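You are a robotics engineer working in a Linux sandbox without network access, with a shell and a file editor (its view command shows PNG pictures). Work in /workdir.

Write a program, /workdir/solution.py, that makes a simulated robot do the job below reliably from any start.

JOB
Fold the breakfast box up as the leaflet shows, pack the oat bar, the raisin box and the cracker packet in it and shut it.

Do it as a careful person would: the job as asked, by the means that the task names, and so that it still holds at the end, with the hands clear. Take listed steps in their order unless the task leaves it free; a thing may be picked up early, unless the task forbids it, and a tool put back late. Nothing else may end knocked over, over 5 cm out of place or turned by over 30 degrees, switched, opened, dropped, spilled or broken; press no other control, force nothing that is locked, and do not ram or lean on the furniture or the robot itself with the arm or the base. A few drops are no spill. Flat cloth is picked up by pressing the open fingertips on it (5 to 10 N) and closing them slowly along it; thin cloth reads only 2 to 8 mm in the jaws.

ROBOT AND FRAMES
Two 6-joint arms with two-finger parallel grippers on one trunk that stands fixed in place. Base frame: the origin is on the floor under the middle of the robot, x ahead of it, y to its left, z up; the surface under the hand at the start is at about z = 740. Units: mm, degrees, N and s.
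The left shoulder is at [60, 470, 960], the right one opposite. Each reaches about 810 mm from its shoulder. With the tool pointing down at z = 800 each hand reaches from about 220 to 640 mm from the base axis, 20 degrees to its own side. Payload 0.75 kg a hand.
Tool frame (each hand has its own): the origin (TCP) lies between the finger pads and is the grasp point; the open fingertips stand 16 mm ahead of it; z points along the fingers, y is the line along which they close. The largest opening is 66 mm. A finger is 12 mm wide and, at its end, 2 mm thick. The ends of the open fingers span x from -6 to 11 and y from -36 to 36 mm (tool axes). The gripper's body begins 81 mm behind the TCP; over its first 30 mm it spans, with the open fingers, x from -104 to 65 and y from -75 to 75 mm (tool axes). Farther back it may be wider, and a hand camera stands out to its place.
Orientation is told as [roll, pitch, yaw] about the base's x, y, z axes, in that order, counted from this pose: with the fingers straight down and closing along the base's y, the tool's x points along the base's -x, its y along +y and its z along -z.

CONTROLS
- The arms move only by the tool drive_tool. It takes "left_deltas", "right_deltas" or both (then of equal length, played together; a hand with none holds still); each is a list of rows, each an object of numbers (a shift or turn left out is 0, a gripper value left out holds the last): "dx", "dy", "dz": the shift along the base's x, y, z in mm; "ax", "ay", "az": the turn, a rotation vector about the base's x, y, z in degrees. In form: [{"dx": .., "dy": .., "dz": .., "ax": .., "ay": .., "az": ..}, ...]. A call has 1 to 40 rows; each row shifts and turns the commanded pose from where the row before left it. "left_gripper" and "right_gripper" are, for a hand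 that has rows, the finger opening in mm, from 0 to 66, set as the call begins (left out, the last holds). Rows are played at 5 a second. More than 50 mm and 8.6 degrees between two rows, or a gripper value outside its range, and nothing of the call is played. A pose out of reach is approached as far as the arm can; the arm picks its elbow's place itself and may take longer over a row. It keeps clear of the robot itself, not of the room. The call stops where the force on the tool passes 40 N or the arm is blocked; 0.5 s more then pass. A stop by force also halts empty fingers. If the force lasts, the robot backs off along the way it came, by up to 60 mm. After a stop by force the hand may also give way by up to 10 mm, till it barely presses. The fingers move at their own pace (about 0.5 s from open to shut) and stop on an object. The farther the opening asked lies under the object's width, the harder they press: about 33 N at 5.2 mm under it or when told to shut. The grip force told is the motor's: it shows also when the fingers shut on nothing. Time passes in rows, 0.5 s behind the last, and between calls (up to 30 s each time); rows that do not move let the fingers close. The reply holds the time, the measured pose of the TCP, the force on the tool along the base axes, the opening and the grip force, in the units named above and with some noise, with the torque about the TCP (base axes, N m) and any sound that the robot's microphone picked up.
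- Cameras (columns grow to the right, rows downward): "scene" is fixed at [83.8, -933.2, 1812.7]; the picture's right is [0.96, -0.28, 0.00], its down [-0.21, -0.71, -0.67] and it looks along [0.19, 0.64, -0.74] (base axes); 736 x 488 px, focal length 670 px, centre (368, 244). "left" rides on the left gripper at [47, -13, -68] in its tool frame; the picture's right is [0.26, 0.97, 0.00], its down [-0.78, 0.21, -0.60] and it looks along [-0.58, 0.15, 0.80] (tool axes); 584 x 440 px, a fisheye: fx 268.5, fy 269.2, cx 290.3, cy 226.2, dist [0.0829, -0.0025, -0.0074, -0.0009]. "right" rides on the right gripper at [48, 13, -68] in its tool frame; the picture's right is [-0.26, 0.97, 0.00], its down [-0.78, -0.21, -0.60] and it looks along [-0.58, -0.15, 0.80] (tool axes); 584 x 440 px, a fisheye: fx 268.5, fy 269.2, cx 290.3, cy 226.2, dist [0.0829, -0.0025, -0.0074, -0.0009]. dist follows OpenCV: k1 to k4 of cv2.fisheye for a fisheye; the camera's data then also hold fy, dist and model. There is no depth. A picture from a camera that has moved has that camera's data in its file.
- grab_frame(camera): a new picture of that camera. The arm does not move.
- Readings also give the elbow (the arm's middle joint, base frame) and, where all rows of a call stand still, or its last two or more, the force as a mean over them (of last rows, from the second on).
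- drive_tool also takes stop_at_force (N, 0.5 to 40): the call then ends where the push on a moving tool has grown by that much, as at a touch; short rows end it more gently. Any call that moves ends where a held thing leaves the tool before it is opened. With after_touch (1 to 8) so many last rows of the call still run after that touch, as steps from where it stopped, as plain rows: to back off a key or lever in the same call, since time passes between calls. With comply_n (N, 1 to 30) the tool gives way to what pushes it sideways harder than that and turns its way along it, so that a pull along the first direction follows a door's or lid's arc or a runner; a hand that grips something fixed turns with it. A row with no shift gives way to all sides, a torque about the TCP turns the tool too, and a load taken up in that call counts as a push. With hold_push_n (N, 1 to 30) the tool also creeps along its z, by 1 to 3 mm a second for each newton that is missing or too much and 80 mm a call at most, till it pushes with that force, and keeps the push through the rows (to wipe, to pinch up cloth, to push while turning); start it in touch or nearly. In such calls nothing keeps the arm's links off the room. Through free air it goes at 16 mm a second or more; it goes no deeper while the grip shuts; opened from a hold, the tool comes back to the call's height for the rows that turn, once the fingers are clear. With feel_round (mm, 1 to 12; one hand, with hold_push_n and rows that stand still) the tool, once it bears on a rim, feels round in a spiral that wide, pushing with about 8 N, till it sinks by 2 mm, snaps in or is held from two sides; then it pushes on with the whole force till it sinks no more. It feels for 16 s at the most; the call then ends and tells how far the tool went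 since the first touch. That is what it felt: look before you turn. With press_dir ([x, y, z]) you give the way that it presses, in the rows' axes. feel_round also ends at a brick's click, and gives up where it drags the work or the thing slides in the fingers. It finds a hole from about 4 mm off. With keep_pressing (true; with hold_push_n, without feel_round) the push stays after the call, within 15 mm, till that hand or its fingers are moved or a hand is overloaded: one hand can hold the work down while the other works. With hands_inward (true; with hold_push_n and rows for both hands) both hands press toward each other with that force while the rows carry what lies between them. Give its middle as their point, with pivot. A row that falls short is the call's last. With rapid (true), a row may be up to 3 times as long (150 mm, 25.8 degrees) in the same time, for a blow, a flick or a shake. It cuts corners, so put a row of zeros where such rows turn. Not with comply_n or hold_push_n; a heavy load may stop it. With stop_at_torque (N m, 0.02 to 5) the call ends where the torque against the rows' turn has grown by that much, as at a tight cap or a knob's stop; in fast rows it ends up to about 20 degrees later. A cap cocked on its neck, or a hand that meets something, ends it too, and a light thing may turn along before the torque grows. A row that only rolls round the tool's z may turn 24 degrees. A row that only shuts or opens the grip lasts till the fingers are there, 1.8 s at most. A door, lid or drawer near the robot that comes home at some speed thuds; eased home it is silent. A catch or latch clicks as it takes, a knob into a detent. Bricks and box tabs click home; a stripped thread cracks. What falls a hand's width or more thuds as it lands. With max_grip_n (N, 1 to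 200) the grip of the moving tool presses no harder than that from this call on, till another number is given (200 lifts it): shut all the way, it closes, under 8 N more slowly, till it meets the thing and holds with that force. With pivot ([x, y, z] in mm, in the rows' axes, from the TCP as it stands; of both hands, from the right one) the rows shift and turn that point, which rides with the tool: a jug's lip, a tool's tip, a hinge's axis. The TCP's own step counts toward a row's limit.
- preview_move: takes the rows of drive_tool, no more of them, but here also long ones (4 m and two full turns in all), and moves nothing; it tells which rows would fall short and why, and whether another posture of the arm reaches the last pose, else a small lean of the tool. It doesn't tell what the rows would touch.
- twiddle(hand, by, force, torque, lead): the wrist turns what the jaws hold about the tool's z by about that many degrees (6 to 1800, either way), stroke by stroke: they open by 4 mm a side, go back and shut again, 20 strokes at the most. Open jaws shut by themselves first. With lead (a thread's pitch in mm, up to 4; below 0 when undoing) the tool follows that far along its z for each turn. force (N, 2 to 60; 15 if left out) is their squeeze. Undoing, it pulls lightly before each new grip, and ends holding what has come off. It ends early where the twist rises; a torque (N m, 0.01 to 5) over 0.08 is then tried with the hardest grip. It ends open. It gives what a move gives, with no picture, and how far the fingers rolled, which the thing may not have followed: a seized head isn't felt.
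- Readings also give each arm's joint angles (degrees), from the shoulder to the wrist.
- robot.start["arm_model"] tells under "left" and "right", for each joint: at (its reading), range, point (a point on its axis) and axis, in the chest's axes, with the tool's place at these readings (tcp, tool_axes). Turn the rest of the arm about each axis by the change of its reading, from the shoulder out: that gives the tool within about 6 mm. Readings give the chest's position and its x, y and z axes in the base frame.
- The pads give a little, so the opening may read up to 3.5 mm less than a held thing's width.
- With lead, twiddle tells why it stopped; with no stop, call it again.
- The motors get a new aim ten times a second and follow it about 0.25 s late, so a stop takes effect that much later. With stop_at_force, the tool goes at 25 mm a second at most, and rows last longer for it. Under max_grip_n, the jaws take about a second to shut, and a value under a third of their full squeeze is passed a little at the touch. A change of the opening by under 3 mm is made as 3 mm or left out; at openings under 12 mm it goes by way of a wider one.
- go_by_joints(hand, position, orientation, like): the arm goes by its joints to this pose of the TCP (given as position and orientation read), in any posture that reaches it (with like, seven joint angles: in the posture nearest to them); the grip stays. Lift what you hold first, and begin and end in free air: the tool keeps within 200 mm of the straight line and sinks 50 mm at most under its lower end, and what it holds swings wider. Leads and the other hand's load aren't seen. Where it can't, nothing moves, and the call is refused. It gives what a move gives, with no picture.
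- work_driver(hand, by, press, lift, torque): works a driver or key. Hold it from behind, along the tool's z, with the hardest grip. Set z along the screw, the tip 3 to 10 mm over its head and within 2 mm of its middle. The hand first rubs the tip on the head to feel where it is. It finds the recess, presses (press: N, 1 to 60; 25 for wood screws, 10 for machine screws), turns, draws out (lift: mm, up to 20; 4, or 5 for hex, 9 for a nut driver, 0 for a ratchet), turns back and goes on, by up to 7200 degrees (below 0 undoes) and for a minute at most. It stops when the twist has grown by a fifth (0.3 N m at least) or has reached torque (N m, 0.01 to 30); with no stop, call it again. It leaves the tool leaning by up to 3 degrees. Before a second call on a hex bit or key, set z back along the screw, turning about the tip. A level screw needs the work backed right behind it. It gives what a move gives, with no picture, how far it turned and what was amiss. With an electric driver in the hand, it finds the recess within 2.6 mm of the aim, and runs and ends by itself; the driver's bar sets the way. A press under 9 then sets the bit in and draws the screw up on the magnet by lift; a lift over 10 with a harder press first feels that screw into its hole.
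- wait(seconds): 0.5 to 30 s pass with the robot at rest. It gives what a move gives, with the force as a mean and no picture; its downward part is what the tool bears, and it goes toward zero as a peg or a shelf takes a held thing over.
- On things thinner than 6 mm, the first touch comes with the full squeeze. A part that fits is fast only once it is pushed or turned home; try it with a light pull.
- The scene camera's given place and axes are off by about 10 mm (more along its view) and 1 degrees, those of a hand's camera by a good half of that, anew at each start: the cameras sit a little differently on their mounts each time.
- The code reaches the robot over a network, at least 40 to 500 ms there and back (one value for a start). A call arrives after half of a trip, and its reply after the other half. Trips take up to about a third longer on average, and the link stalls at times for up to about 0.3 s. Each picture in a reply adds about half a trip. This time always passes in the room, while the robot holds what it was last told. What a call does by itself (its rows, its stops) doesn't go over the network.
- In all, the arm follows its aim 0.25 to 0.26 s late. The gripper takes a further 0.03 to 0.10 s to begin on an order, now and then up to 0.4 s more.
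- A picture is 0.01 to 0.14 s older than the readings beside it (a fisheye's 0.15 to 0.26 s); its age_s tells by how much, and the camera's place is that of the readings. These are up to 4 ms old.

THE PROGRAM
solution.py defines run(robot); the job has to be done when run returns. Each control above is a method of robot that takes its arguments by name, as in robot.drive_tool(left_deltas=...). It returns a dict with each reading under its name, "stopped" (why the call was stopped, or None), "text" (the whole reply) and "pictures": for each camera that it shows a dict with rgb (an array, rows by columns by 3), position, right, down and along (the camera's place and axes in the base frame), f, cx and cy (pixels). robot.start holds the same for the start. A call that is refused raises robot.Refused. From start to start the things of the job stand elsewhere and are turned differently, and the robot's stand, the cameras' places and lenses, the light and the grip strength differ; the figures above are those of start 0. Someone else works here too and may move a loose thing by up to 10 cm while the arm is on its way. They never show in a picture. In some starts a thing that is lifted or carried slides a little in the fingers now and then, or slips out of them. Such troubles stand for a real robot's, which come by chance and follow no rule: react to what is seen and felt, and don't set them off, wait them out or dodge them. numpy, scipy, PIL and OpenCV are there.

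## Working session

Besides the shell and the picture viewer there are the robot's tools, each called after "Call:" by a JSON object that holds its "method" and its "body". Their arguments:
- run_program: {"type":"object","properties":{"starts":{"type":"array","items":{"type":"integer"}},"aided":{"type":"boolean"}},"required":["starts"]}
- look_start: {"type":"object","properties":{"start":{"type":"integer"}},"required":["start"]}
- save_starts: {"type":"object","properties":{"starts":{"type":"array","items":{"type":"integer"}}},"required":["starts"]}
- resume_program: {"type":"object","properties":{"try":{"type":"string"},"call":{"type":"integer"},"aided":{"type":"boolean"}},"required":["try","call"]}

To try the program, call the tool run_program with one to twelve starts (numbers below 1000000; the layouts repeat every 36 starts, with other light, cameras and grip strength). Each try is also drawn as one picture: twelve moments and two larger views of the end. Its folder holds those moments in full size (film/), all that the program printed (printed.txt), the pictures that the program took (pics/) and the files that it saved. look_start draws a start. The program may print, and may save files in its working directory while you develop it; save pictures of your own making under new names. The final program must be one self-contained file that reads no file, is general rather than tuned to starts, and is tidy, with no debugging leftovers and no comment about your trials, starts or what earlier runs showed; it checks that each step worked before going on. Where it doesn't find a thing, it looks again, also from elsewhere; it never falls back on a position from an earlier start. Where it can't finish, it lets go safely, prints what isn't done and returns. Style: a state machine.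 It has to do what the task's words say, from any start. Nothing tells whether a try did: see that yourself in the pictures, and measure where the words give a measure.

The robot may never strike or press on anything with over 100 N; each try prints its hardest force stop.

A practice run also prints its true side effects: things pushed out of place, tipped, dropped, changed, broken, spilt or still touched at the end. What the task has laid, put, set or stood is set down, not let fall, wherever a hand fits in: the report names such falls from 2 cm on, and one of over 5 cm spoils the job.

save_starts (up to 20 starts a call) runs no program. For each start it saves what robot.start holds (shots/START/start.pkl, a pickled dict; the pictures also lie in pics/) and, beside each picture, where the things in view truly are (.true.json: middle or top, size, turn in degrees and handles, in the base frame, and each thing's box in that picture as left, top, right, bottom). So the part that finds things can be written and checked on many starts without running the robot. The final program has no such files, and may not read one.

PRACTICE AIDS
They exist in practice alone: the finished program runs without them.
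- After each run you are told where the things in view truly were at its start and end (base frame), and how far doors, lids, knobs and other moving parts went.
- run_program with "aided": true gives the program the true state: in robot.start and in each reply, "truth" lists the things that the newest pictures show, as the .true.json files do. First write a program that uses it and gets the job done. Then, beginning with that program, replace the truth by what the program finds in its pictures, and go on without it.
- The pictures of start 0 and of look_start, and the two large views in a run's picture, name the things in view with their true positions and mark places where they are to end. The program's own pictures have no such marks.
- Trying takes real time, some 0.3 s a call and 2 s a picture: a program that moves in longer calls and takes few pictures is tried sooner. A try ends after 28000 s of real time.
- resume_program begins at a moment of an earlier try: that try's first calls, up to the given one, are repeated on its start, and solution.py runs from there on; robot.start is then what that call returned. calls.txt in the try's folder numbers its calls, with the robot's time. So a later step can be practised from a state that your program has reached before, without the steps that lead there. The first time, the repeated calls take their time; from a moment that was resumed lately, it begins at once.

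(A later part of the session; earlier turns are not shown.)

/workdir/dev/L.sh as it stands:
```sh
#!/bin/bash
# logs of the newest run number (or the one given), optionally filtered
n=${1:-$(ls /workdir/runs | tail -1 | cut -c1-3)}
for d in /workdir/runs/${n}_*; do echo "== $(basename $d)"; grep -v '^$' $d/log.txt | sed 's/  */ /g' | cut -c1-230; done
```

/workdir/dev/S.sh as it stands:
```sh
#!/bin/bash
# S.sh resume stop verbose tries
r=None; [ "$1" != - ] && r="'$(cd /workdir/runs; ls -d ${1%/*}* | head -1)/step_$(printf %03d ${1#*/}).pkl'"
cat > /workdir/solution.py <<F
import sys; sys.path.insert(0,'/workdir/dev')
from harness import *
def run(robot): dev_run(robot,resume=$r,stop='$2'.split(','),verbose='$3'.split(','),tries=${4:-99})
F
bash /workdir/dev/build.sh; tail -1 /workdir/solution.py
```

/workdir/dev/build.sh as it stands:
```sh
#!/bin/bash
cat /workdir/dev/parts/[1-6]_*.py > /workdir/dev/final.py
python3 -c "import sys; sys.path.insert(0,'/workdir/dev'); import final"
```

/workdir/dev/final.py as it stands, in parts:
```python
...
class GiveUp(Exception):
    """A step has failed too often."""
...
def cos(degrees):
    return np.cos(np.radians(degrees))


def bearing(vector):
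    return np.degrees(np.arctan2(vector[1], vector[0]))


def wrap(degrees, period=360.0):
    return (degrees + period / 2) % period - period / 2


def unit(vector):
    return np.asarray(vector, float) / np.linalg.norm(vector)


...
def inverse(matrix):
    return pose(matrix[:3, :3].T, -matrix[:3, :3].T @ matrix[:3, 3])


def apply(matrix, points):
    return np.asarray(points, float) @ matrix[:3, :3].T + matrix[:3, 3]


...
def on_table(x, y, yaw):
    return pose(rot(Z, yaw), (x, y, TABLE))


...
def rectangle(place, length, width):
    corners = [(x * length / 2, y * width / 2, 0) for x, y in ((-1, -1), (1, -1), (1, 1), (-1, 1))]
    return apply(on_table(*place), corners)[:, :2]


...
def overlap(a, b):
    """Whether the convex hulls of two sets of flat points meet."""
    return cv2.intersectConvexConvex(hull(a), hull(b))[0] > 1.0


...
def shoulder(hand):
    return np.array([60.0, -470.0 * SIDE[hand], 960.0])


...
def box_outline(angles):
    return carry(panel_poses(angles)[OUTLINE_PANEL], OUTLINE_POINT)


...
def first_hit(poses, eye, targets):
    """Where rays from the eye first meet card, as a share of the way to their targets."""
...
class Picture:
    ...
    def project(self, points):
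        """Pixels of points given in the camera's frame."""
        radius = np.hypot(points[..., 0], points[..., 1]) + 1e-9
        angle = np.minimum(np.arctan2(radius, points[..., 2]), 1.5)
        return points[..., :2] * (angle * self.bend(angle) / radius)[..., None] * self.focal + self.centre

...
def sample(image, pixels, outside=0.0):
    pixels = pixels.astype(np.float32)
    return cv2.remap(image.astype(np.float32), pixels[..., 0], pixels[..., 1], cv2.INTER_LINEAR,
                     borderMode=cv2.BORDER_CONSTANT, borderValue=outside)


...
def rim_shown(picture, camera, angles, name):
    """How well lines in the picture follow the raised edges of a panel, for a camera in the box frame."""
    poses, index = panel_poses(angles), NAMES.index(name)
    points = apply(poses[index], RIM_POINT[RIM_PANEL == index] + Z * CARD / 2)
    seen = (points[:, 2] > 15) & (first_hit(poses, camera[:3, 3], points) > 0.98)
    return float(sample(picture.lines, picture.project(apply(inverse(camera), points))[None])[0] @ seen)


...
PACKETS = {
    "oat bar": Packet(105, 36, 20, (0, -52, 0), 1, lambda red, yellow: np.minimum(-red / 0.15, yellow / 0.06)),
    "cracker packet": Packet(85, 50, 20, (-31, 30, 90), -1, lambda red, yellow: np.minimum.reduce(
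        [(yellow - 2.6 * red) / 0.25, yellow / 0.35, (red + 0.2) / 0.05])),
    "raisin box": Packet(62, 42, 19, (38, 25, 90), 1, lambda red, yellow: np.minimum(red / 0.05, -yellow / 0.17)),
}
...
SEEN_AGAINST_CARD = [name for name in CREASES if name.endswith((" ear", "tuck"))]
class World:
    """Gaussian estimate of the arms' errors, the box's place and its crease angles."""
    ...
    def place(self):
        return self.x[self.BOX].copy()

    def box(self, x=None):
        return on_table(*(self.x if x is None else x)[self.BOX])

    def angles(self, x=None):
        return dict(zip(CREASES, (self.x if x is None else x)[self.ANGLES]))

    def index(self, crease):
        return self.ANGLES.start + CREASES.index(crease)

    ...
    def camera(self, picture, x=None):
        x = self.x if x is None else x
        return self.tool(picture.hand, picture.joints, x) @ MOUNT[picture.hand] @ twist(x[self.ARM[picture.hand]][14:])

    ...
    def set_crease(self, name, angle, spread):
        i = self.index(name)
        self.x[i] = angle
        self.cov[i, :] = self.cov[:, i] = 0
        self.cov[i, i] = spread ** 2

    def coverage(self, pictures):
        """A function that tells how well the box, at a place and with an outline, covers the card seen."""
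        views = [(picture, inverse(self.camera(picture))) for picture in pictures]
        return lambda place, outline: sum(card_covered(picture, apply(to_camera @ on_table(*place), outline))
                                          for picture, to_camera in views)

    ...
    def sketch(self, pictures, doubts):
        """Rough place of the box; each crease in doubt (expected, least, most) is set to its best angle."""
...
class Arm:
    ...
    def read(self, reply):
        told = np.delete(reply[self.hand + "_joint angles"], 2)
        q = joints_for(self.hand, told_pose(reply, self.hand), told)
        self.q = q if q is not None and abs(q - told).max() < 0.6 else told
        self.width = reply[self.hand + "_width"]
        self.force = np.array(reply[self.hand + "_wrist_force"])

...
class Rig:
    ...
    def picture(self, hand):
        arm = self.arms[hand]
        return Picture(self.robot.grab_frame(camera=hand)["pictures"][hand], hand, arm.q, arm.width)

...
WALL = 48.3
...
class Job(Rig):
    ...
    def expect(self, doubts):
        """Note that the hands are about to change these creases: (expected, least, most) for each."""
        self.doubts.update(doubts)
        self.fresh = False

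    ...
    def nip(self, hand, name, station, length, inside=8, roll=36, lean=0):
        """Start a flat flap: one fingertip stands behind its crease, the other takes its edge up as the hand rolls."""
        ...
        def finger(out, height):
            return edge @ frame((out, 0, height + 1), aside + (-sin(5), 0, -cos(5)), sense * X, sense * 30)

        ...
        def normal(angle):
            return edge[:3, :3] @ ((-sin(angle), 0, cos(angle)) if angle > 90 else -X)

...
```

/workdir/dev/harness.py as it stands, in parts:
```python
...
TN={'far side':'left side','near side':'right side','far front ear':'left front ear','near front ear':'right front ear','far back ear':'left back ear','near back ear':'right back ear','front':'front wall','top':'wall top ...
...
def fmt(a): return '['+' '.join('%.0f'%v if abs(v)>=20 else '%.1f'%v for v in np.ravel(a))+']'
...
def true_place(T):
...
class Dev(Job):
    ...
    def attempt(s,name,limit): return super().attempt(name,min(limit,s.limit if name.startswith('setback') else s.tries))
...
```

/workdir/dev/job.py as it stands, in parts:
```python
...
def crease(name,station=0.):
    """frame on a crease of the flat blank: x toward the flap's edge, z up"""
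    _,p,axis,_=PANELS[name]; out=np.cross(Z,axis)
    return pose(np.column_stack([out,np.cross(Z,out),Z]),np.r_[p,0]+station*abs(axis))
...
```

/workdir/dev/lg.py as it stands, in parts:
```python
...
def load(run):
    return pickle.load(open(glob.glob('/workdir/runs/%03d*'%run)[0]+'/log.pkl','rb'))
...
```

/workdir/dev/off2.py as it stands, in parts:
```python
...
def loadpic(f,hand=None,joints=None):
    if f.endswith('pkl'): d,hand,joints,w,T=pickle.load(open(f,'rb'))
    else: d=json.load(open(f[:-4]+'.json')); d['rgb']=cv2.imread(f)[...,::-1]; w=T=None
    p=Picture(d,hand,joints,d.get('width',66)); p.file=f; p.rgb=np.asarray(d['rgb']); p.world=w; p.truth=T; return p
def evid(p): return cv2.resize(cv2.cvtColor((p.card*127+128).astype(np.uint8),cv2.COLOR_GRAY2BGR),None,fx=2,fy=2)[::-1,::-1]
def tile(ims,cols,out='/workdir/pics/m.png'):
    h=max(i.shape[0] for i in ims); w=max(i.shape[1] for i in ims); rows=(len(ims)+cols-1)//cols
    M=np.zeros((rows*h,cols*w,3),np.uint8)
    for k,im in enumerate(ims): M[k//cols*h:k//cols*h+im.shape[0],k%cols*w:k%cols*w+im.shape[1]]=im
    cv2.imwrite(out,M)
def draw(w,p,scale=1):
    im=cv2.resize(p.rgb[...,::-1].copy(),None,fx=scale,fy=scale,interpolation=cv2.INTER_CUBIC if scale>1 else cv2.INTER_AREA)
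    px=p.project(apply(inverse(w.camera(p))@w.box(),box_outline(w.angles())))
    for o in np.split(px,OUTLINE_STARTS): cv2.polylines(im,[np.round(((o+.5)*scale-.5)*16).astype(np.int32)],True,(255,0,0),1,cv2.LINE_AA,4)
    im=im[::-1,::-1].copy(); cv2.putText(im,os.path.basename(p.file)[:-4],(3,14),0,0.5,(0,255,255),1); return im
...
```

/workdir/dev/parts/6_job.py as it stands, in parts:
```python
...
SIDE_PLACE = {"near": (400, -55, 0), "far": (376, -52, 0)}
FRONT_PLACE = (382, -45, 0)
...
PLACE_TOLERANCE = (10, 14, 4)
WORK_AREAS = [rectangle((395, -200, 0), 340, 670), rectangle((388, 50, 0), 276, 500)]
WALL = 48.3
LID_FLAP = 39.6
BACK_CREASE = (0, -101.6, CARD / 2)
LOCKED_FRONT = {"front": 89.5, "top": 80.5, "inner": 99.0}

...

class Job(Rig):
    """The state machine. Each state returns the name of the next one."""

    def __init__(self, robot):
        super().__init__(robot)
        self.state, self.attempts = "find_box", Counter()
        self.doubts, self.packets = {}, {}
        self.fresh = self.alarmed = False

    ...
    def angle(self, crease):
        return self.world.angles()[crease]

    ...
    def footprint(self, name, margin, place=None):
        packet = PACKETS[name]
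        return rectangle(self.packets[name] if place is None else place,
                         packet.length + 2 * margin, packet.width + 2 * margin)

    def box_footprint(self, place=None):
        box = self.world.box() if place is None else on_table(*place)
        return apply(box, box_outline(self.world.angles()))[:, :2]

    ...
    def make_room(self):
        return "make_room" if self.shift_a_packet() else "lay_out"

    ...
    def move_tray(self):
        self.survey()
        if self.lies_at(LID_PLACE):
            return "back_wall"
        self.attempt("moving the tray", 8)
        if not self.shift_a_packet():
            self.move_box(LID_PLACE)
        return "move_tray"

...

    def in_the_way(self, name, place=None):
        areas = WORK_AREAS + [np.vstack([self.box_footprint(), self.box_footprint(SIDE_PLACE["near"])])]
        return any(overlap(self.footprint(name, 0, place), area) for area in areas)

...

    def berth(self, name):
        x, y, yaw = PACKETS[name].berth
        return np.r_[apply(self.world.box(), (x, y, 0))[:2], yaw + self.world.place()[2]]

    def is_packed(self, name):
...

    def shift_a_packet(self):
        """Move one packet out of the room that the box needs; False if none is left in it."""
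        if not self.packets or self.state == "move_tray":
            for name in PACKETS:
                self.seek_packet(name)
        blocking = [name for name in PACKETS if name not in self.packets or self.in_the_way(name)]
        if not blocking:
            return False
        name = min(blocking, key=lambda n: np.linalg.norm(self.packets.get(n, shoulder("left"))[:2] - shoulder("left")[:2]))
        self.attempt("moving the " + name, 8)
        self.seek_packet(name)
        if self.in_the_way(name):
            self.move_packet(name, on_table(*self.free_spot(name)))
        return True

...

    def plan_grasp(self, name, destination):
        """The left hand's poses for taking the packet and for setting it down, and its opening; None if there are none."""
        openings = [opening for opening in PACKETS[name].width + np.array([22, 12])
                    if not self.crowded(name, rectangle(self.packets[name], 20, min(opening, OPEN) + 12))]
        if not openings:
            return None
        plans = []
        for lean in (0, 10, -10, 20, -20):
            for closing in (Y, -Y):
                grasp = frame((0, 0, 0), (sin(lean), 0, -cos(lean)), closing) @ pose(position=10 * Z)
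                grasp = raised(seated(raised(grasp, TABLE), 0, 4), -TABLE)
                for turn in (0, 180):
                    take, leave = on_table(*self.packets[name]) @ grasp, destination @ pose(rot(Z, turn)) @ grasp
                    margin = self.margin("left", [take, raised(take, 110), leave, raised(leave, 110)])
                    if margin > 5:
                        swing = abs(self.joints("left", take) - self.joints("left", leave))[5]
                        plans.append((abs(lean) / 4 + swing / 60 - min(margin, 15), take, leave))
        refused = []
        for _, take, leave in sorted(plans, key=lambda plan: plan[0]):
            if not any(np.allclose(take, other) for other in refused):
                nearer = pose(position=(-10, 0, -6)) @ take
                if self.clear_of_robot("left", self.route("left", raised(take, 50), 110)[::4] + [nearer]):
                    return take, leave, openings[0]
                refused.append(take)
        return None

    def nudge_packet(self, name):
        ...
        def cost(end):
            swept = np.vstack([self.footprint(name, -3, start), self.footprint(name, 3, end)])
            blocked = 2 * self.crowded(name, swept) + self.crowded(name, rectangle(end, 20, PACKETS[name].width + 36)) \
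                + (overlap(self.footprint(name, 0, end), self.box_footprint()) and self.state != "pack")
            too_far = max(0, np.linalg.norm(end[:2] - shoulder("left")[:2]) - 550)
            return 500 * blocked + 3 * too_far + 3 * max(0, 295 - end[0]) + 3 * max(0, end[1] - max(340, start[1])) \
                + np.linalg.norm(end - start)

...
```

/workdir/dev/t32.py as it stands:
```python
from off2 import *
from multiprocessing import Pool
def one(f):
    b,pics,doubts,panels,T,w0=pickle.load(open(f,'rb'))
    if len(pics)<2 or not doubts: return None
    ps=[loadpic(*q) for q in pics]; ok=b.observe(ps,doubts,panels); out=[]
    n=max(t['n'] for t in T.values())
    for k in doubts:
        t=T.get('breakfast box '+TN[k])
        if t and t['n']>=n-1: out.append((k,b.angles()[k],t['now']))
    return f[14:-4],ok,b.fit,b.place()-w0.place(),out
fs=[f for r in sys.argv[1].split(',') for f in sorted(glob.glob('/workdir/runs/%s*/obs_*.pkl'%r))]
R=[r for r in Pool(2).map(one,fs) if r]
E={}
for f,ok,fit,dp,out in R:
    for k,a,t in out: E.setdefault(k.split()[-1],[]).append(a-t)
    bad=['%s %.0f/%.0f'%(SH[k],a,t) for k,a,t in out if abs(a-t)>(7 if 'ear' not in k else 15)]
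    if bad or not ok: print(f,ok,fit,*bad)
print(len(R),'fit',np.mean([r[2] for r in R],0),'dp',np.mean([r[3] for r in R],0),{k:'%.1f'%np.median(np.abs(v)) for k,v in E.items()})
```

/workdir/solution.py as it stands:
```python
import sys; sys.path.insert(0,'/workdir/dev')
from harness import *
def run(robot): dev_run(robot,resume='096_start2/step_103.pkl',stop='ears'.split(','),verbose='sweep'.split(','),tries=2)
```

```bash
cd /workdir/dev; cp -r parts parts_bak1; python3 - <<'E'
import re
p='/workdir/dev/parts/6_job.py'; s=open(p).read()
def rep(a,b,n=1):
    global s
    assert s.count(a)==n,(a,s.count(a)); s=s.replace(a,b)
rep('''WORK_AREAS = [rectangle((395, -200, 0), 340, 670), rectangle((388, 50, 0), 276, 500)]
''','''# Parts of the table that have to be free of packets while the tray is folded, and while the lid is.
TRAY_ROOM = [rectangle((395, -200, 0), 340, 670), rectangle((388, 0, 0), 276, 420)]
LID_ROOM = TRAY_ROOM + [rectangle((388, 50, 0), 276, 500)]
''')
rep('''return "make_room" if self.shift_a_packet() else "lay_out"''','''return "make_room" if self.shift_a_packet(TRAY_ROOM) else "lay_out"''')
rep('''        if not self.shift_a_packet():
''','''        if not self.shift_a_packet(LID_ROOM):
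''')
a=s.index('    def in_the_way('); b=s.index('    def berth(')
s=s[:a]+'''    def in_the_way(self, name, room, place=None):
        areas = room + [np.vstack([self.box_footprint(), self.box_footprint(SIDE_PLACE["near"])])]
        return any(overlap(self.footprint(name, 0, place), area) for area in areas)

    def crowded(self, name, outline):
        """Whether an outline on the table meets another packet or a wall of the tray."""
        things = [self.footprint(other, 0) for other in self.packets if other != name]
        if self.angle("front") > 60:
            things += [rectangle(self.in_tray(wall), 197, 12) for wall in TRAY_WALLS]
        return any(overlap(outline, thing) for thing in things)

    def in_tray(self, place):
        """A place in the box frame as a place on the table."""
        return np.r_[apply(self.world.box(), (*place[:2], 0))[:2], place[2] + self.world.place()[2]]

'''+s[b:]
rep('''        x, y, yaw = PACKETS[name].berth
        return np.r_[apply(self.world.box(), (x, y, 0))[:2], yaw + self.world.place()[2]]
''','''        return self.in_tray(PACKETS[name].berth)
''')
rep('''LOCKED_FRONT = {''','''TRAY_WALLS = [(-96, 0, 90), (96, 0, 90), (0, 98.5, 0), (0, -101, 0)]
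LOCKED_FRONT = {''')
a=s.index('    def shift_a_packet('); b=s.index('    def plan_grasp(')
s=s[:a]+'''    def shift_a_packet(self, room):
        """Move one packet out of the room that the box needs; False if none is left in it."""
        for name in PACKETS:
            if name not in self.packets or self.state == "move_tray":
                self.seek_packet(name)
        blocking = sorted((name for name in PACKETS if self.in_the_way(name, room)),
                          key=lambda name: reach_to(self.packets[name]))
        for name in blocking:
            if self.free_spot(name, room):
                self.attempt("moving the " + name, 8)
                self.seek_packet(name)
                spot = self.free_spot(name, room)
                if spot and self.in_the_way(name, room):
                    self.move_packet(name, on_table(*spot))
                return True
        if blocking:
            raise GiveUp(f"no free place for the {blocking[0]}")
        return False

    def free_spot(self, name, room):
        """A place on the table, out of the way, where the packet is easy to grasp again; None if there is none."""
        spots = [(x, y, yaw) for x in range(600, 340, -10) for y in range(350, 180, -10) for yaw in (0, 90)]
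        for areas, margin in ((LID_ROOM, 24), (LID_ROOM, 14), (room, 14)):
            for spot in sorted(spots, key=lambda spot: spot[0] - 2 * spot[1]):
                outline = self.footprint(name, 0, spot)
                if outline[:, 0].min() > 315 and outline[:, 1].max() < 372 and reach_to(spot) < 570 \\
                        and not self.crowded(name, self.footprint(name, margin, spot)) \\
                        and not self.in_the_way(name, areas, spot):
                    return spot
        return None

'''+s[b:]
rep('''class Job(Rig):''','''def reach_to(place):
    """How far a place on the table lies from the left shoulder."""
    return np.linalg.norm(place[:2] - shoulder("left")[:2])


class Job(Rig):''')
rep('''max(0, np.linalg.norm(end[:2] - shoulder("left")[:2]) - 550)''','''max(0, reach_to(end) - 550)''')
open(p,'w').write(s)
E
bash build.sh
cat > t33.py <<'E'
from harness import *
import glob
from multiprocessing import Pool
class Sim(Job):
    def __init__(s,box,pk):
        s.world=World(); s.world.x[World.BOX]=box; s.packets=dict(pk); s.attempts=Counter(); s.log=[]
    def seek_packet(s,n): pass
    def move_packet(s,n,d): s.packets[n]=np.r_[d[:2,3],bearing(d[:2,0])]; s.log.append('%s%s'%(n[:3],s.packets[n].round().astype(int).tolist()))
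def go(a):
    J=Sim(*a)
    try:
        J.state='make_room'
        while J.shift_a_packet(TRAY_ROOM): pass
        J.log.append('|'); J.state='move_tray'; J.world.x[World.BOX]=FRONT_PLACE
        for k,v in {**LOCKED_FRONT,'near side':90,'far side':90,'near front ear':90,'far front ear':90,'near back ear':90,'far back ear':90}.items(): J.world.set_crease(k,v,1)
        while J.shift_a_packet(LID_ROOM): pass
        return True,J.log
    except GiveUp as e: return False,J.log+[str(e)]
L=[]
for s in range(20):
    T=json.load(open(glob.glob(f'/workdir/shots/{s}/pics/*scene*.true.json')[0])); T=T if isinstance(T,list) else T['things']; T={t['name']:t for t in T}
    L.append((np.r_[T['breakfast box']['centre'][:2],wrap(T['breakfast box']['yaw']-180)],{n:np.r_[T[n]['centre'][:2],T[n]['yaw']] for n in PACKETS}))
def rnd(seed):
    r=np.random.default_rng(seed); box=np.array([r.uniform(295,480),r.uniform(-270,20),r.uniform(-30,25)]); J=Sim(box,{})
    for n in PACKETS:
        while True:
            p=np.array([r.uniform(220,625),r.uniform(0,450),r.uniform(-180,180)])
            if p[1]-box[1]<200 or p[1]-box[1]>560: continue
            if not J.crowded(n,J.footprint(n,18,p)) and not overlap(J.footprint(n,15,p),J.box_footprint()): break
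        J.packets[n]=p
    return box,J.packets
if __name__=='__main__':
    P=Pool(2)
    for s,r in enumerate(P.map(go,L)): print(s,r[0],*r[1])
    A=[rnd(k) for k in range(300)]; R=P.map(go,A); print('fail',sum(not r[0] for r in R),'moves',np.mean([len(r[1])-1 for r in R]))
    for a,r in zip(A,R):
        if not r[0]: print(fmt(a[0]),{k[:3]:fmt(v) for k,v in a[1].items()},*r[1])
E
time python3 t33.py
```

```text
0 True oat[370, 350, 0] rai[480, 350, 0] cra[580, 340, 0] |
1 True cra[390, 340, 0] | rai[490, 350, 0]
2 True cra[360, 340, 0] oat[480, 350, 0] |
3 True cra[360, 340, 0] rai[460, 350, 0] oat[570, 350, 0] |
4 True oat[370, 350, 0] cra[490, 340, 0] rai[590, 350, 0] |
5 True cra[360, 340, 0] oat[480, 350, 0] rai[590, 350, 0] |
6 True oat[370, 350, 0] rai[480, 350, 0] |
7 True oat[370, 350, 0] cra[490, 340, 0] rai[590, 350, 0] |
8 True cra[360, 340, 0] oat[480, 350, 0] rai[590, 350, 0] |
9 True | oat[550, 190, 90] cra[360, 340, 0]
10 True cra[510, 340, 0] |
11 True oat[370, 350, 0] cra[490, 340, 0] |
12 True cra[360, 340, 0] oat[480, 350, 0] rai[590, 350, 0] |
13 True rai[350, 350, 0] |
14 True rai[350, 350, 0] | cra[450, 340, 0] oat[570, 350, 0]
15 True rai[350, 350, 0] oat[460, 350, 0] cra[580, 340, 0] |
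16 True oat[370, 350, 0] rai[480, 350, 0] |
17 True cra[450, 340, 0] | oat[570, 350, 0] rai[350, 350, 0]
18 True oat[490, 350, 0] cra[600, 320, 90] | rai[350, 350, 0]
19 True rai[360, 340, 90] | cra[450, 340, 0]
fail 0 moves 1.7933333333333332
real	0m22.327s
user	0m39.547s
sys	0m0.061s
```

```bash
cd /workdir; bash dev/L.sh 097; bash dev/C.sh 096 | sed 's/ ERR\[[^]]*\]//g' | cut -c1-1500
```

```text
== 097_start2
SIDE_WALLS 103
 survey 106 t185 [406 -57 1.7] err [1.0 4.7 0.1] 300/305 ns 6/(7.1)
 > sweep near side
 sweep:16 111 r [-123 -41 68] e [2.3 -0.2 1.1] F [1, 2, 4] w60 ns=7.1 nfe=0.0 nbe=0.1 405.0 -62.0
 sweep:17 112 r [-123 -41 16.5] e [0.0 -0.3 1.0] F [2, 1, 4] w60 ns=7.1 nfe=0.0 nbe=0.1 405.0 -62.0
 sweep:18 113 r [-120 -40 6.3] e [-0.1 0.7 1.8] F [-4, -4, 3] w60 ns=7.1 nfe=0.0 nbe=0.1 405.0 -62.0
 sweep:19 114 r [-96 -38 25] e [8.8 2.0 3.0] F [0, -1, -7] w60 ns=9.0 nfe=0.0 nbe=0.1 406.0 -63.0
 sweep:19 115 r [-97 -37 25] e [8.0 3.0 3.7] F [4, 5, -5] w60 ns=9.0 nfe=0.0 nbe=0.1 406.0 -63.0
 sweep:19 116 r [-101 -38 25] e [3.9 2.2 3.2] F [4, 4, -4] w60 ns=9.0 nfe=0.0 nbe=0.1 406.0 -63.0
 sweep:19 117 r [-83 -39 37] e [4.4 1.9 1.5] F [-1, 0, -5] w60 ns=9.0 nfe=0.0 nbe=0.1 406.0 -63.0
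 sweep:19 118 r [-83 -39 38] e [4.8 1.8 1.9] F [5, 4, -5] w60 ns=9.0 nfe=0.0 nbe=0.1 406.0 -63.0
 sweep:19 119 r [-85 -39 37] e [3.0 1.3 1.5] F [3, 4, -6] w60 ns=9.0 nfe=0.0 nbe=0.1 406.0 -63.0
 sweep:19 120 r [-60 -40 46] e [5.0 0.5 1.6] F [-4, -3, 1] w60 ns=9.0 nfe=0.0 nbe=0.1 406.0 -63.0
 sweep:19 121 r [-61 -39 46] e [3.9 1.4 2.0] F [-1, -2, 1] w60 ns=9.0 nfe=0.0 nbe=0.1 406.0 -63.0
 sweep:19 122 r [-62 -39 46] e [2.3 1.9 1.9] F [-2, -2, 2] w60 ns=9.0 nfe=0.0 nbe=0.1 406.0 -63.0
 sweep:19 123 r [-46 -40 40] e [1.8 0.2 0.6] F [-6, -6, 2] w60 ns=9.0 nfe=0.0 nbe=0.1 406.0 -63.0
 sweep:19 124 r [-36 -42 30] e [1.2 -0.9 -1.2] F [-6, -6, 2] w60 ns=9.0 nfe=0.0 nbe=0.1 406.0 -63.0
 sweep:19 125 r [-31 -40 18.3] e [0.2 0.8 -2.8] F [-5, -6, 4] w60 ns=9.0 nfe=0.0 nbe=0.1 406.0 -63.0
 sweep:19 126 r [-30 -41 8.6] e [-1.6 0.2 -3.3] F [-5, -5, 4] w60 ns=9.0 nfe=0.0 nbe=0.1 406.0 -63.0
 sweep:19 127 r [-29 -41 8.6] e [-0.6 -0.5 -3.3] F [-4, -4, 1] w60 ns=9.0 nfe=0.0 nbe=0.1 406.0 -63.0
 sweep:19 128 r [-28 -41 9.1] e [-0.3 -0.4 -2.8] F [-3, -3, 0] w60 ns=9.0 nfe=0.0 nbe=0.1 406.0 -63.0
 sweep:21 129 r [-92 -38 75] e [-0.7 2.8 -1.6] F [5, 7, -4] w60 ns=9.0 nfe=0.0 nbe=0.1 406.0 -63.0
SIDE_WALLS 130
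 survey 133 t217 [405 -54 2.1] err [1.0 5.2 0.0] 298/306 ns 8/(9.0) nfe -6/0.0
 > let_go
PRINT Gave up (near side wall: 2 tries). Not done: the side walls, the ears, the front wall, moving the tray, the back wall, the lid's wings, the lid's flap, packing, shutting the lid.
END 137 t 223.1
== 096_start0
move_packet:o:b nudge_packet:o:b move_packet:o:b move_packet:r:b move_packet:c:p 
  !!Setback at moving the packets aside: the cracker packet is not in the fingers let_go (83) drag_blank (93) (111) nip:n:s (122) sweep:n:s (152) move_box (163) nip:f:s (175) sweep:f:s (208) move_box (219) ear:n:n:b:e "226 right hand out of reach, approached as far as the a" (237) ear:f:f:b:e (255) ear:n:n:f:e (273) ear:f:f:f:e (291) nip:i (302 inner 10) break_wall_top (322 front 31) lock_front "334 heard: click, click" (340 front 90 inner 99) move_box (357) break_back_wall (373 lid -1) raise_back_wall (385 lid -1) start_wing:n (402 lid -2 nw 16) wing:n sweep:n:w (432 lid -2 nw 89) start_wing:f (449 lid -2 fw 16) wing:f sweep:f:w (484 lid -1 fw 97) tuck (498 lid -1 tuck 22/55 fw 97) move_box (509 tuck 23/55 fw 97) tuck (526 lid -1 tuck 62) move_packet:o:b (543 lid -1 tuck 62) move_packet:c:p (560 lid -1 tuck 62 nw 89) move_packet:r:b (577 lid -1 tuck 62 nw 89) shut_lid (600 lid 94 tuck 59/85) 
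  !!The box is folded, packed and shut. END 600 t 1049.3
== 096_start2
move_packet:c:p move_packet:o:b (57) drag_blank (67) drag_blank (77) (95) nip:n:s (106) sweep:n:s (132) sweep:n:s (161) sweep:n:s (198) move_box (209) nip:f:s (221) sweep:f:s (254) move_box (265) ear:n:n:b:e (283) ear:f:f:b:e (301) ear:n:n:f:e (319) ear:f:f:f:e (337) nip:i (348 inner 10) break_wall_top (368 front 29) lock_front "380 heard: click, click" (386 front 90 inner 99) move_box (403) break_back_wall (419 lid -1) raise_back_wall (431 lid -1) start_wing:n (448 lid -1 nw 17) wing:n sweep:n:w (478 lid -2 nw 89) start_wing:f (495 lid -2 fw 16) wing:f sweep:f:w (530 lid -1 nw 89 fw 97) tuck (545 lid -1 tuck 58) move_packet:o:b STOP554:left tool (562 nw 89) move_packet:o:b (579 nw 89) move_packet:c:p (596 nw 89) move_packet:r:b (613 nw 89) move_box (624 nw 89) shut_lid (651 lid 94 tuck 71/85) 
  !!The box is folded, packed and shut. END 651 t 1113.3
== 096_start3
move_packet:c:p move_packet:r:b move_packet:o:b (75) drag_blank (85) drag_blank (95) (113) nip:n:s (125) sweep:n:s (159) move_box (170) nip:f:s (182) sweep:f:s (215) move_box (226) ear:n:n:b:e (244) ear:f:f:b:e (262) ear:n:n:f:e (280) ear:f:f:f:e (298) nip:i (309 inner 10) break_wall_top (329 front 29) lock_front "341 heard: click, click" (347 front 90 top 70/80 inner 99) move_box (364) break_back_wall (380 lid -1) raise_back_wall (392 lid -1) start_wing:n (409 lid -1 ns 91 nw 17) wing:n sweep:n:w (439 lid -1 ns 91 nw 90) start_wing:f (456 lid -1 ns 92 nw 90 fw 16) wing:f sweep:f:w (488 lid -1 ns 92 nw 90 fw 98) tuck (503 lid -2 tuck 57 ns 92 nw 90 fw 98) move_packet:o:b (520) move_packet:c:p (541) move_packet:r:b (558) shut_lid (581 lid 94 tuck 71/85 fw 97) 
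  !!The box is folded, packed and shut. END 581 t 1205.8
== 096_start4
move_packet:o:b move_packet:c:p move_packet:r:b (68) drag_blank (78) (96) nip:n:s (107) sweep:n:s (138) move_box (149) nip:f:s (161) sweep:f:s (194) move_box (205) ear:n:n:b:e (223) ear:f:f:b:e (241) ear:n:n:f:e (259) ear:f:f:f:e (277) nip:i (288 inner 11) break_wall_top (308 front 30) lock_front "320 heard: click, click" (326 front 90 top 91/80 inner 99) move_box (343) break_back_wall (359 lid -1) raise_back_wall (371 lid -1) start_wing:n (388 lid -2 nw 17) wing:n sweep:n:w (417 lid -1 nw 89) start_wing:f (434 lid -2 nw 89 fw 16) wing:f sweep:f:w (469 lid -1 fw 99) tuck (484 lid -2 tuck 58 fw 99) move_packet:o:b (501) move_packet:c:p (518) move_packet:r:b (535) move_box (546) shut_lid (569 lid 94 tuck 59/85) 
  !!The box is folded, packed and shut. END 569 t 1133.8
== 096_start6
move_packet:o:b move_packet:r:b (55) drag_blank (65) drag_blank (75) (93) nip:n:s (104) sweep:n:s (137) move_box (148) nip:f:s (160) sweep:f:s (193) move_box (204) ear:n:n:b:e "211 right hand out of reach, approached as far as the a" (222) ear:f:f:b:e (240) ear:n:n:f:e (258) ear:f:f:f:e (276) nip:i (287 inner 11) break_wall_top (307 front 28) lock_front "319 heard: click, click" (325 front 90 top 70/80 inner 99) move_box (342) break_back_wall (358 lid -1) raise_back_wall (370 lid -1) start_wing:n (387 lid -2 nw 17) wing:n sweep:n:w (416 lid -1 nw 42/90) wing:n sweep:n:w (438 lid -1 nw 48/94) move_box (449 nw 48/94) wing:n sweep:n:w (471 lid -1 nw 42/97) wing:n sweep:n:w (495 lid -1 nw 51/99) move_box (506 nw 51/99) wing:n sweep:n:w (528 lid -1 nw 42/100) wing:n sweep:n:w (552 lid -1 nw 47/101) move_box (563 nw 47/101) wing:n sweep:n:w (587 lid -2 nw 45/102) wing:n sweep:n:w (611 lid -1 nw 42/102) let_go 
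  !!Gave up (near wing: 12 tries). Not done: the lid's wings, the lid's flap, packing, s END 615 t 1160.1
== 096_start9
let_go 
  !!Gave up (no free place for the oat bar). Not done: moving the packets aside, laying  END 26 t 41.4
```

```bash
cd /workdir/dev; (time python3 t32.py 087,095,096) 2>&1 | tail -30
```

```text
087_start7/obs_337 True (np.int64(297), 323) top 70/80
087_start7/obs_609 True (np.int64(316), 365) tuck 109/54
087_start7/obs_631 True (np.int64(407), 433) tuck 53/85
087_start8/obs_621 True (np.int64(346), 368) tuck 68/85
087_start9/obs_125 True (np.int64(294), 299) nfe -15/0 nbe -36/0
087_start9/obs_346 True (np.int64(302), 328) top 91/80
096_start0/obs_498 True (np.int64(276), 287) tuck 22/55
096_start0/obs_600 True (np.int64(395), 420) tuck 59/85
096_start2/obs_651 True (np.int64(347), 377) tuck 71/85
096_start3/obs_347 True (np.int64(263), 274) top 70/80
096_start3/obs_581 True (np.int64(339), 363) tuck 71/85
096_start4/obs_326 True (np.int64(266), 284) top 91/80
096_start4/obs_569 True (np.int64(359), 378) tuck 59/85
096_start6/obs_325 True (np.int64(263), 276) top 70/80
180 fit [282.3 303. ] dp [ 0.  -0.1  0. ] {'ear': '1.3', 'inner': '1.2', 'front': '0.8', 'top': '2.7', 'back': '1.1', 'lid': '1.0', 'wing': '2.3', 'tuck': '14.3'}

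real	1m22.955s
user	2m41.464s
sys	0m1.437s
```

```bash
cd /workdir/dev; cat > t34.py <<'E'
from off2 import *
fs=[f for r in sys.argv[1].split(',') for f in sorted(glob.glob('/workdir/runs/%s*/obs_*.pkl'%r))]
ims=[]
for f in fs:
    b,pics,doubts,panels,T,w0=pickle.load(open(f,'rb'))
    if len(pics)<2 or not doubts or 'tuck' not in doubts or doubts['tuck'][0]>80: continue
    ps=[loadpic(*q) for q in pics]; t=T['breakfast box lid flap']['now']
    w=w0; ang=w.angles(); cov=w.coverage(ps); A=np.arange(0,100,9.)
    c=np.array([cov(w.place(),box_outline({**ang,'tuck':a})) for a in A])
    r=[np.array([25*rim_shown(p,inverse(w.box())@w.camera(p),{**ang,'tuck':a},'tuck') for a in A]) for p in ps]
    print(f[14:-4],'true',t,'est %.0f'%ang['tuck']); print('  cov',(c-c.max()).round()); [print('  rim',x.round()) for x in r]
    if len(ims)<4 and ('087_start7' in f or '096_start0' in f): ims.append(draw(w,ps[1],1))
tile(ims,2)
E
python3 t34.py 087,095,096
```

```text
087_start7/obs_558 true 53.9 est 60
  cov [-1032.  -714.  -378.   -52.     0.    -2.   -22.   -22.    -8.    -9.   -26.   -55.]
  rim [343. 286. 291. 392. 496. 541. 555. 555. 542. 494. 388. 309.]
  rim [-205. -156. -144.   30. -139. -131.  229.   22.   -6.  -32.  -56.  -49.]
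087_start8/obs_556 true 58.4 est 63
  cov [-1224.  -899.  -517.  -155.     0.    -5.    -6.    -9.    -9.    -5.    -9.   -40.]
  rim [453. 314. 292. 335. 412. 466. 485. 487. 471. 423. 345. 298.]
  rim [ -93.  -33.   23.  -95.  -86. -145.   89.  316.   44.   16.   11.   18.]
095_start1/obs_519 true 57.3 est 57
  cov [-1130.  -814.  -434.   -76.     0.   -18.   -21.   -20.   -20.    -5.   -10.   -40.]
  rim [373. 267. 273. 366. 459. 505. 521. 522. 507. 460. 363. 282.]
  rim [-271. -247. -173.  -66. -120. -145.   35.  -73. -111. -114. -120. -115.]
096_start0/obs_498 true 55.0 est 22
  cov [-740. -373.    0. -132. -137. -165. -176. -172. -138. -140. -120. -152.]
  rim [267. 251. 318. 365. 393. 416. 424. 425. 415. 389. 353. 283.]
  rim [ -48.  -76.   99.  -67. -107.   31.  -87. -150. -153. -165. -176. -172.]
096_start0/obs_526 true 62.0 est 66
  cov [-1157.  -815.  -429.   -52.     0.    -7.   -26.   -32.   -13.    -6.   -29.   -44.]
  rim [415. 319. 304. 348. 400. 426. 437. 439. 431. 407. 356. 316.]
  rim [ -62.   53.  -74.   82.  -98. -129.   45.  348.   50.   39.   41.   38.]
096_start2/obs_545 true 57.9 est 60
  cov [-1134.  -768.  -410.   -24.     0.   -24.   -29.   -26.   -23.   -13.   -32.   -56.]
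  rim [412. 318. 341. 385. 436. 468. 482. 483. 470. 435. 382. 337.]
  rim [-134.  -33. -101.  114. -115. -123.   30.  182.   -9.   15.   17.   -7.]
096_start3/obs_503 true 57.1 est 57
  cov [-1079.  -738.  -403.   -20.     0.   -19.   -26.   -26.   -18.    -8.   -22.   -47.]
  rim [429. 306. 273. 320. 369. 395. 407. 408. 396. 367. 313. 278.]
  rim [-203. -136. -129.   27. -139. -142.   67.  112.  -40.  -51.  -66.  -81.]
096_start4/obs_484 true 58.0 est 57
  cov [-1113.  -787.  -455.  -103.     0.    -2.   -24.   -23.    -3.    -6.   -18.   -46.]
  rim [423. 372. 394. 488. 607. 665. 682. 682. 662. 594. 473. 405.]
  rim [-222. -201. -155. -102.  -45. -123.  -35.  207.  -16.  -20.  -22.  -32.]
```

View /workdir/pics/m.png

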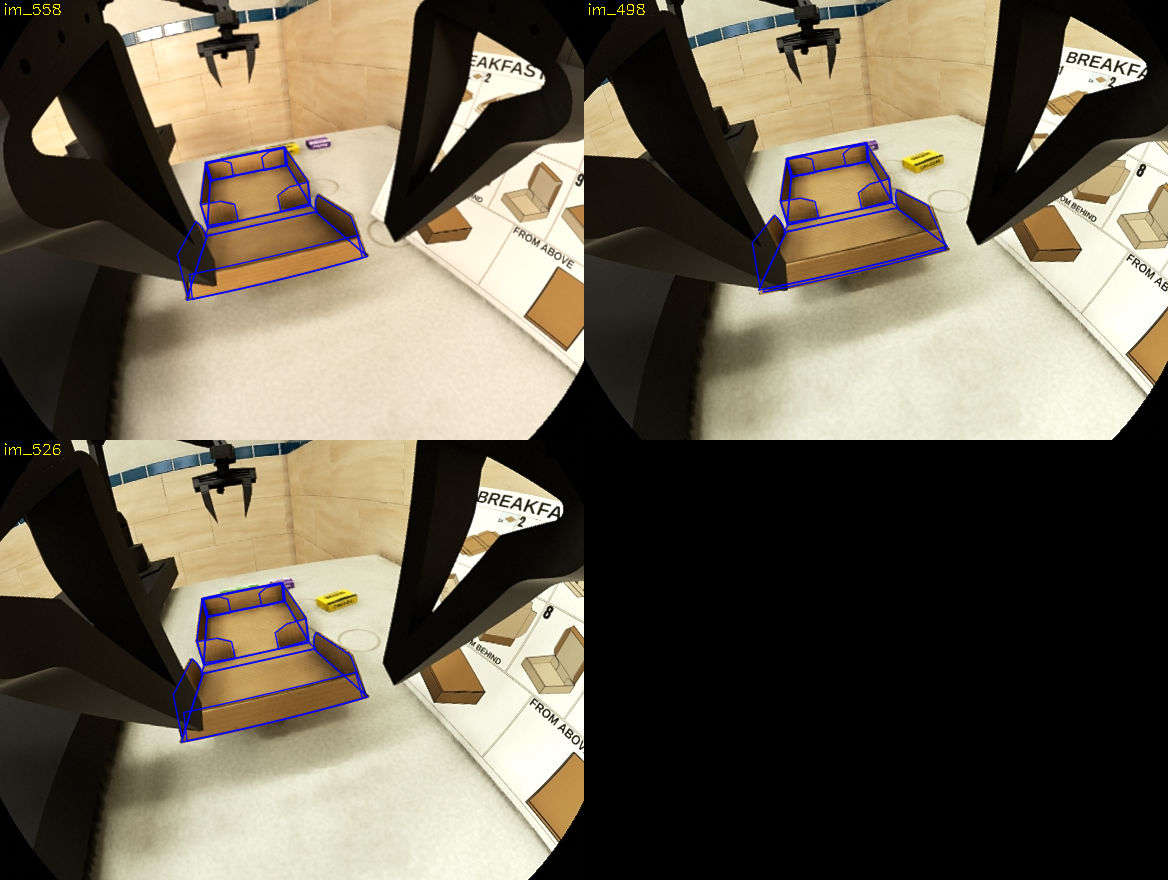

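```bash
cd /workdir/dev; cat > ed.py <<'E'
class Ed:
    def __init__(s,n): s.p=__import__('glob').glob('/workdir/dev/parts/%d_*.py'%n)[0]; s.s=open(s.p).read()
    def rep(s,a,b,n=1):
        assert s.s.count(a)==n,(a,s.s.count(a)); s.s=s.s.replace(a,b); s.save()
    def span(s,a,b,new):
        assert s.s.count(a)==1,(a,s.s.count(a)); i=s.s.index(a); j=s.s.index(b,i+1); s.s=s.s[:i]+new+s.s[j:]; s.save()
    def save(s): open(s.p,'w').write(s.s)
E
python3 - <<'E'
from ed import Ed
v=Ed(3)
v.rep('''    seen = (points[:, 2] > 15) & (first_hit(poses, camera[:3, 3], points) > 0.98)
    return float(sample(picture.lines, picture.project(apply(inverse(camera), points))[None])[0] @ seen)
''','''    seen = (points[:, 2] > 15) & (first_hit(poses, camera[:3, 3], points) > 0.98)
    lines = sample(picture.lines, picture.project(apply(inverse(camera), points))[None])[0]
    # The rim of a panel that is seen edge-on cannot be told from its crease.
    face_on = abs(unit(points.mean(0) - camera[:3, 3]) @ poses[index][:3, 2])
    return float(np.minimum(lines, 2 * face_on) @ seen)
''')
j=Ed(6)
j.rep('''        self.go({"right": finger(length + 5, 1)}, step=6)
''','''        self.go({"right": finger(length + 5, 0)}, step=6)
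        if start < 20:
            self.go({"right": finger((length - 2) * cos(start), 0)}, push={"right": 9 * normal(start)}, step=4, rest=1)
''')
E
bash build.sh; python3 t32.py 087,095,096 2>&1 | tail -30
```

```text
087_start7/obs_337 True (np.int64(297), 323) top 70/80
087_start7/obs_609 True (np.int64(316), 365) tuck 109/54
087_start7/obs_631 True (np.int64(407), 433) tuck 53/85
087_start8/obs_621 True (np.int64(346), 368) tuck 68/85
087_start9/obs_125 True (np.int64(294), 299) nfe -15/0 nbe -36/0
087_start9/obs_346 True (np.int64(302), 328) top 91/80
096_start0/obs_498 True (np.int64(276), 287) tuck 22/55
096_start0/obs_600 True (np.int64(395), 420) tuck 59/85
096_start2/obs_651 True (np.int64(347), 377) tuck 71/85
096_start3/obs_347 True (np.int64(263), 274) top 70/80
096_start3/obs_581 True (np.int64(339), 363) tuck 71/85
096_start4/obs_326 True (np.int64(266), 284) top 91/80
096_start4/obs_569 True (np.int64(359), 378) tuck 59/85
096_start6/obs_325 True (np.int64(263), 276) top 70/80
180 fit [282.3 303. ] dp [ 0.  -0.1  0. ] {'ear': '1.3', 'inner': '1.2', 'front': '0.8', 'top': '2.7', 'back': '1.1', 'lid': '1.0', 'wing': '2.3', 'tuck': '14.3'}
```

```bash
cd /workdir/dev; cat > t35.py <<'E'
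from off2 import *
f=glob.glob('/workdir/runs/%s'%sys.argv[1])[0]; name=sys.argv[2]
b,pics,doubts,panels,T,w0=pickle.load(open(f,'rb')); ps=[loadpic(*q) for q in pics]
print(doubts,b.place(),true_place(T),{k:T['breakfast box '+TN[k]]['now'] for k in doubts})
w=copy.deepcopy(b); place=w.sketch(ps,doubts); print(place,{k:w.angles()[k] for k in doubts})
ang=w.angles(); cov=w.coverage(ps); A=np.arange(doubts[name][1],doubts[name][2]+1,6.)
print(A)
c=np.array([cov(place,box_outline({**ang,name:a})) for a in A]); print((c-c.max()).round())
for p in ps: print(np.array([25*rim_shown(p,inverse(on_table(*place))@w.camera(p),{**ang,name:a},name) for a in A]).round())
w.x[World.BOX]=place
ims=[draw(w,p,1) for p in ps]+[cv2.cvtColor(((ps[1].lines+0.4)*255).clip(0,255).astype(np.uint8),cv2.COLOR_GRAY2BGR)[::-1,::-1],evid(ps[1])]
tile(ims,2)
E
python3 t35.py 096_start0/obs_498.pkl tuck
```

```text
{'back': (np.float64(20.77566901861446), 0, 45), 'lid': (0, -21, 21), 'tuck': (62, 0, 99)} [382.3 163.2  -1.9] [379. 168.  -2.] {'back': 20.5, 'lid': -1.2, 'tuck': 55.0}
[377.8 167.7  -1.9] {'back': np.float64(21.0), 'lid': np.float64(0.0), 'tuck': np.float64(21.0)}
[ 0.  6. 12. 18. 24. 30. 36. 42. 48. 54. 60. 66. 72. 78. 84. 90. 96.]
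[-731. -476. -241.    0.  -78. -120. -123. -124. -130. -153. -149. -131. -130. -134. -110.  -95.  -79.]
[175. 208. 264. 297. 323. 349. 354. 335. 311. 297. 301. 321. 350. 364. 350. 323. 293.]
[ -31.  -83. -104.   56. -117. -102. -106.  -51.  170.  -31.  -60.  -66.  -75.  -77.  -80.  -85.  -93.]
```

View /workdir/pics/m.png

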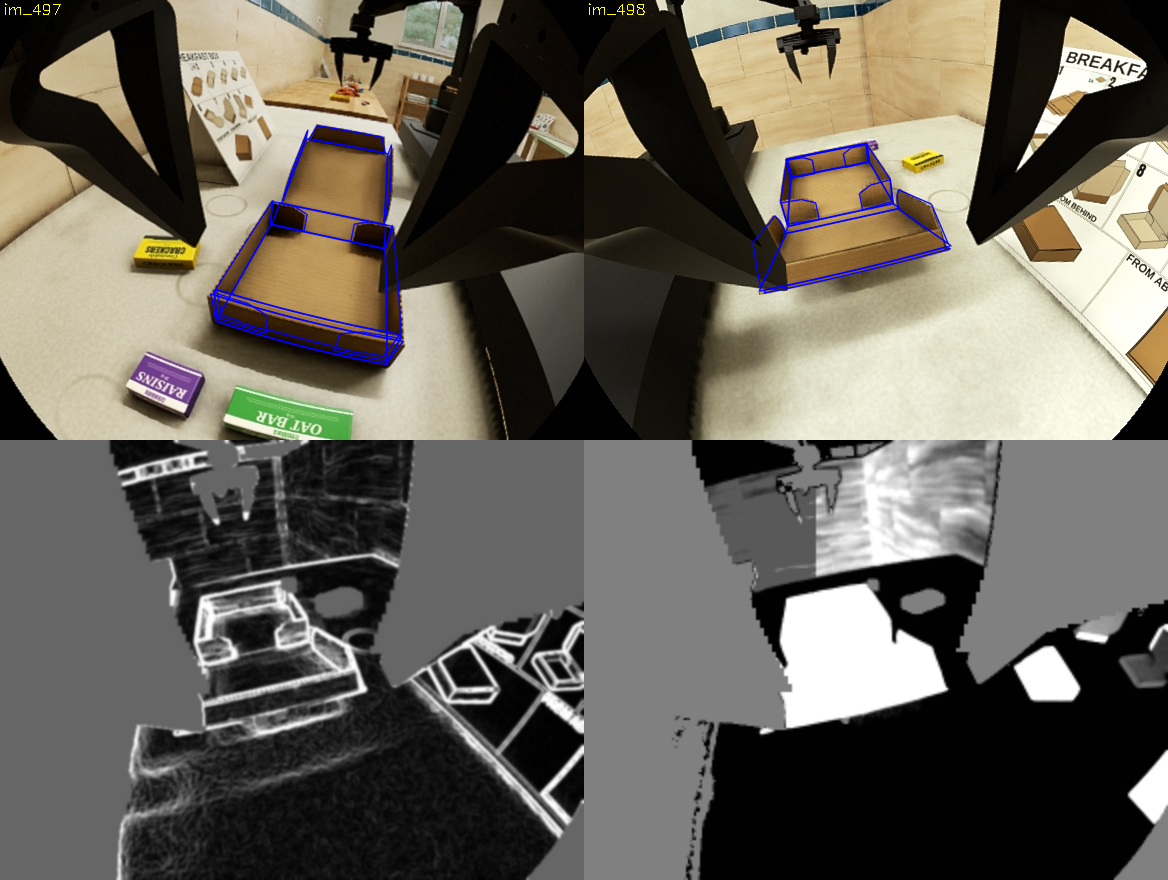

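```bash
cd /workdir/dev; python3 - <<'E'
from ed import Ed
e=Ed(4)
e.rep('''            tried = {**angles, name: angle}
            value = coverage(place, box_outline(tried)) - 0.2 * abs(angle - doubts[name][0])
            if name in SEEN_AGAINST_CARD:
                value += 25 * sum(rim_shown(picture, inverse(on_table(*place)) @ camera, tried, name)
                                  for picture, camera in zip(pictures, cameras))
            return value
''','''            tried, surprise = {**angles, name: angle}, abs(angle - doubts[name][0])
            value = coverage(place, box_outline(tried))
            if name not in SEEN_AGAINST_CARD:
                return value - 0.2 * surprise
            return value - surprise + 25 * sum(rim_shown(picture, inverse(on_table(*place)) @ camera, tried, name)
                                               for picture, camera in zip(pictures, cameras))
''')
j=Ed(6)
j.rep('if self.angle("tuck") > 48:','if self.angle("tuck") > 40:')
j.rep('''        if self.angle(name) < 5:
            self.expect({name: (12, 0, 36)})
            return self.nip("right", name, station, WALL)
''','''        if self.angle(name) < (20 if self.attempts.pop("sweeping the " + name, 0) else 5):
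            self.expect({name: (12, 0, 36)})
            return self.nip("right", name, station, WALL)
        self.attempts["sweeping the " + name] += 1
''')
E
bash build.sh; python3 t32.py 087,095,096 2>&1 | tail -30; bash S.sh 096_start2/106 ears sweep 2>&1; ls ../runs/096_start2/step_1*
```

```text
087_start7/obs_337 True (np.int64(297), 323) top 70/80
087_start7/obs_609 True (np.int64(316), 365) tuck 109/54
087_start7/obs_631 True (np.int64(407), 433) tuck 53/85
087_start8/obs_621 True (np.int64(345), 367) tuck 71/85
087_start9/obs_125 True (np.int64(290), 296) nfe -33/0 nbe -36/0
087_start9/obs_346 True (np.int64(302), 328) top 91/80
096_start0/obs_498 True (np.int64(311), 317) tuck 48/55
096_start0/obs_600 True (np.int64(395), 420) tuck 59/85
096_start2/obs_651 True (np.int64(347), 377) tuck 71/85
096_start3/obs_347 True (np.int64(263), 274) top 70/80
096_start4/obs_326 True (np.int64(266), 284) top 91/80
096_start4/obs_569 True (np.int64(359), 378) tuck 59/85
096_start6/obs_325 True (np.int64(263), 276) top 70/80
180 fit [282.5 303.2] dp [ 0.  -0.1  0. ] {'ear': '1.3', 'inner': '1.2', 'front': '0.8', 'top': '2.7', 'back': '1.1', 'lid': '1.0', 'wing': '2.3', 'tuck': '6.7'}
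def run(robot): dev_run(robot,resume='096_start2/step_106.pkl',stop='ears'.split(','),verbose='sweep'.split(','),tries=99)
../runs/096_start2/step_103.pkl
../runs/096_start2/step_129.pkl
../runs/096_start2/step_158.pkl
../runs/096_start2/step_195.pkl
```

```bash
cd /workdir/dev; bash S.sh 096_start2/103 ears sweep 3
```

```text
def run(robot): dev_run(robot,resume='096_start2/step_103.pkl',stop='ears'.split(','),verbose='sweep'.split(','),tries=3)
```

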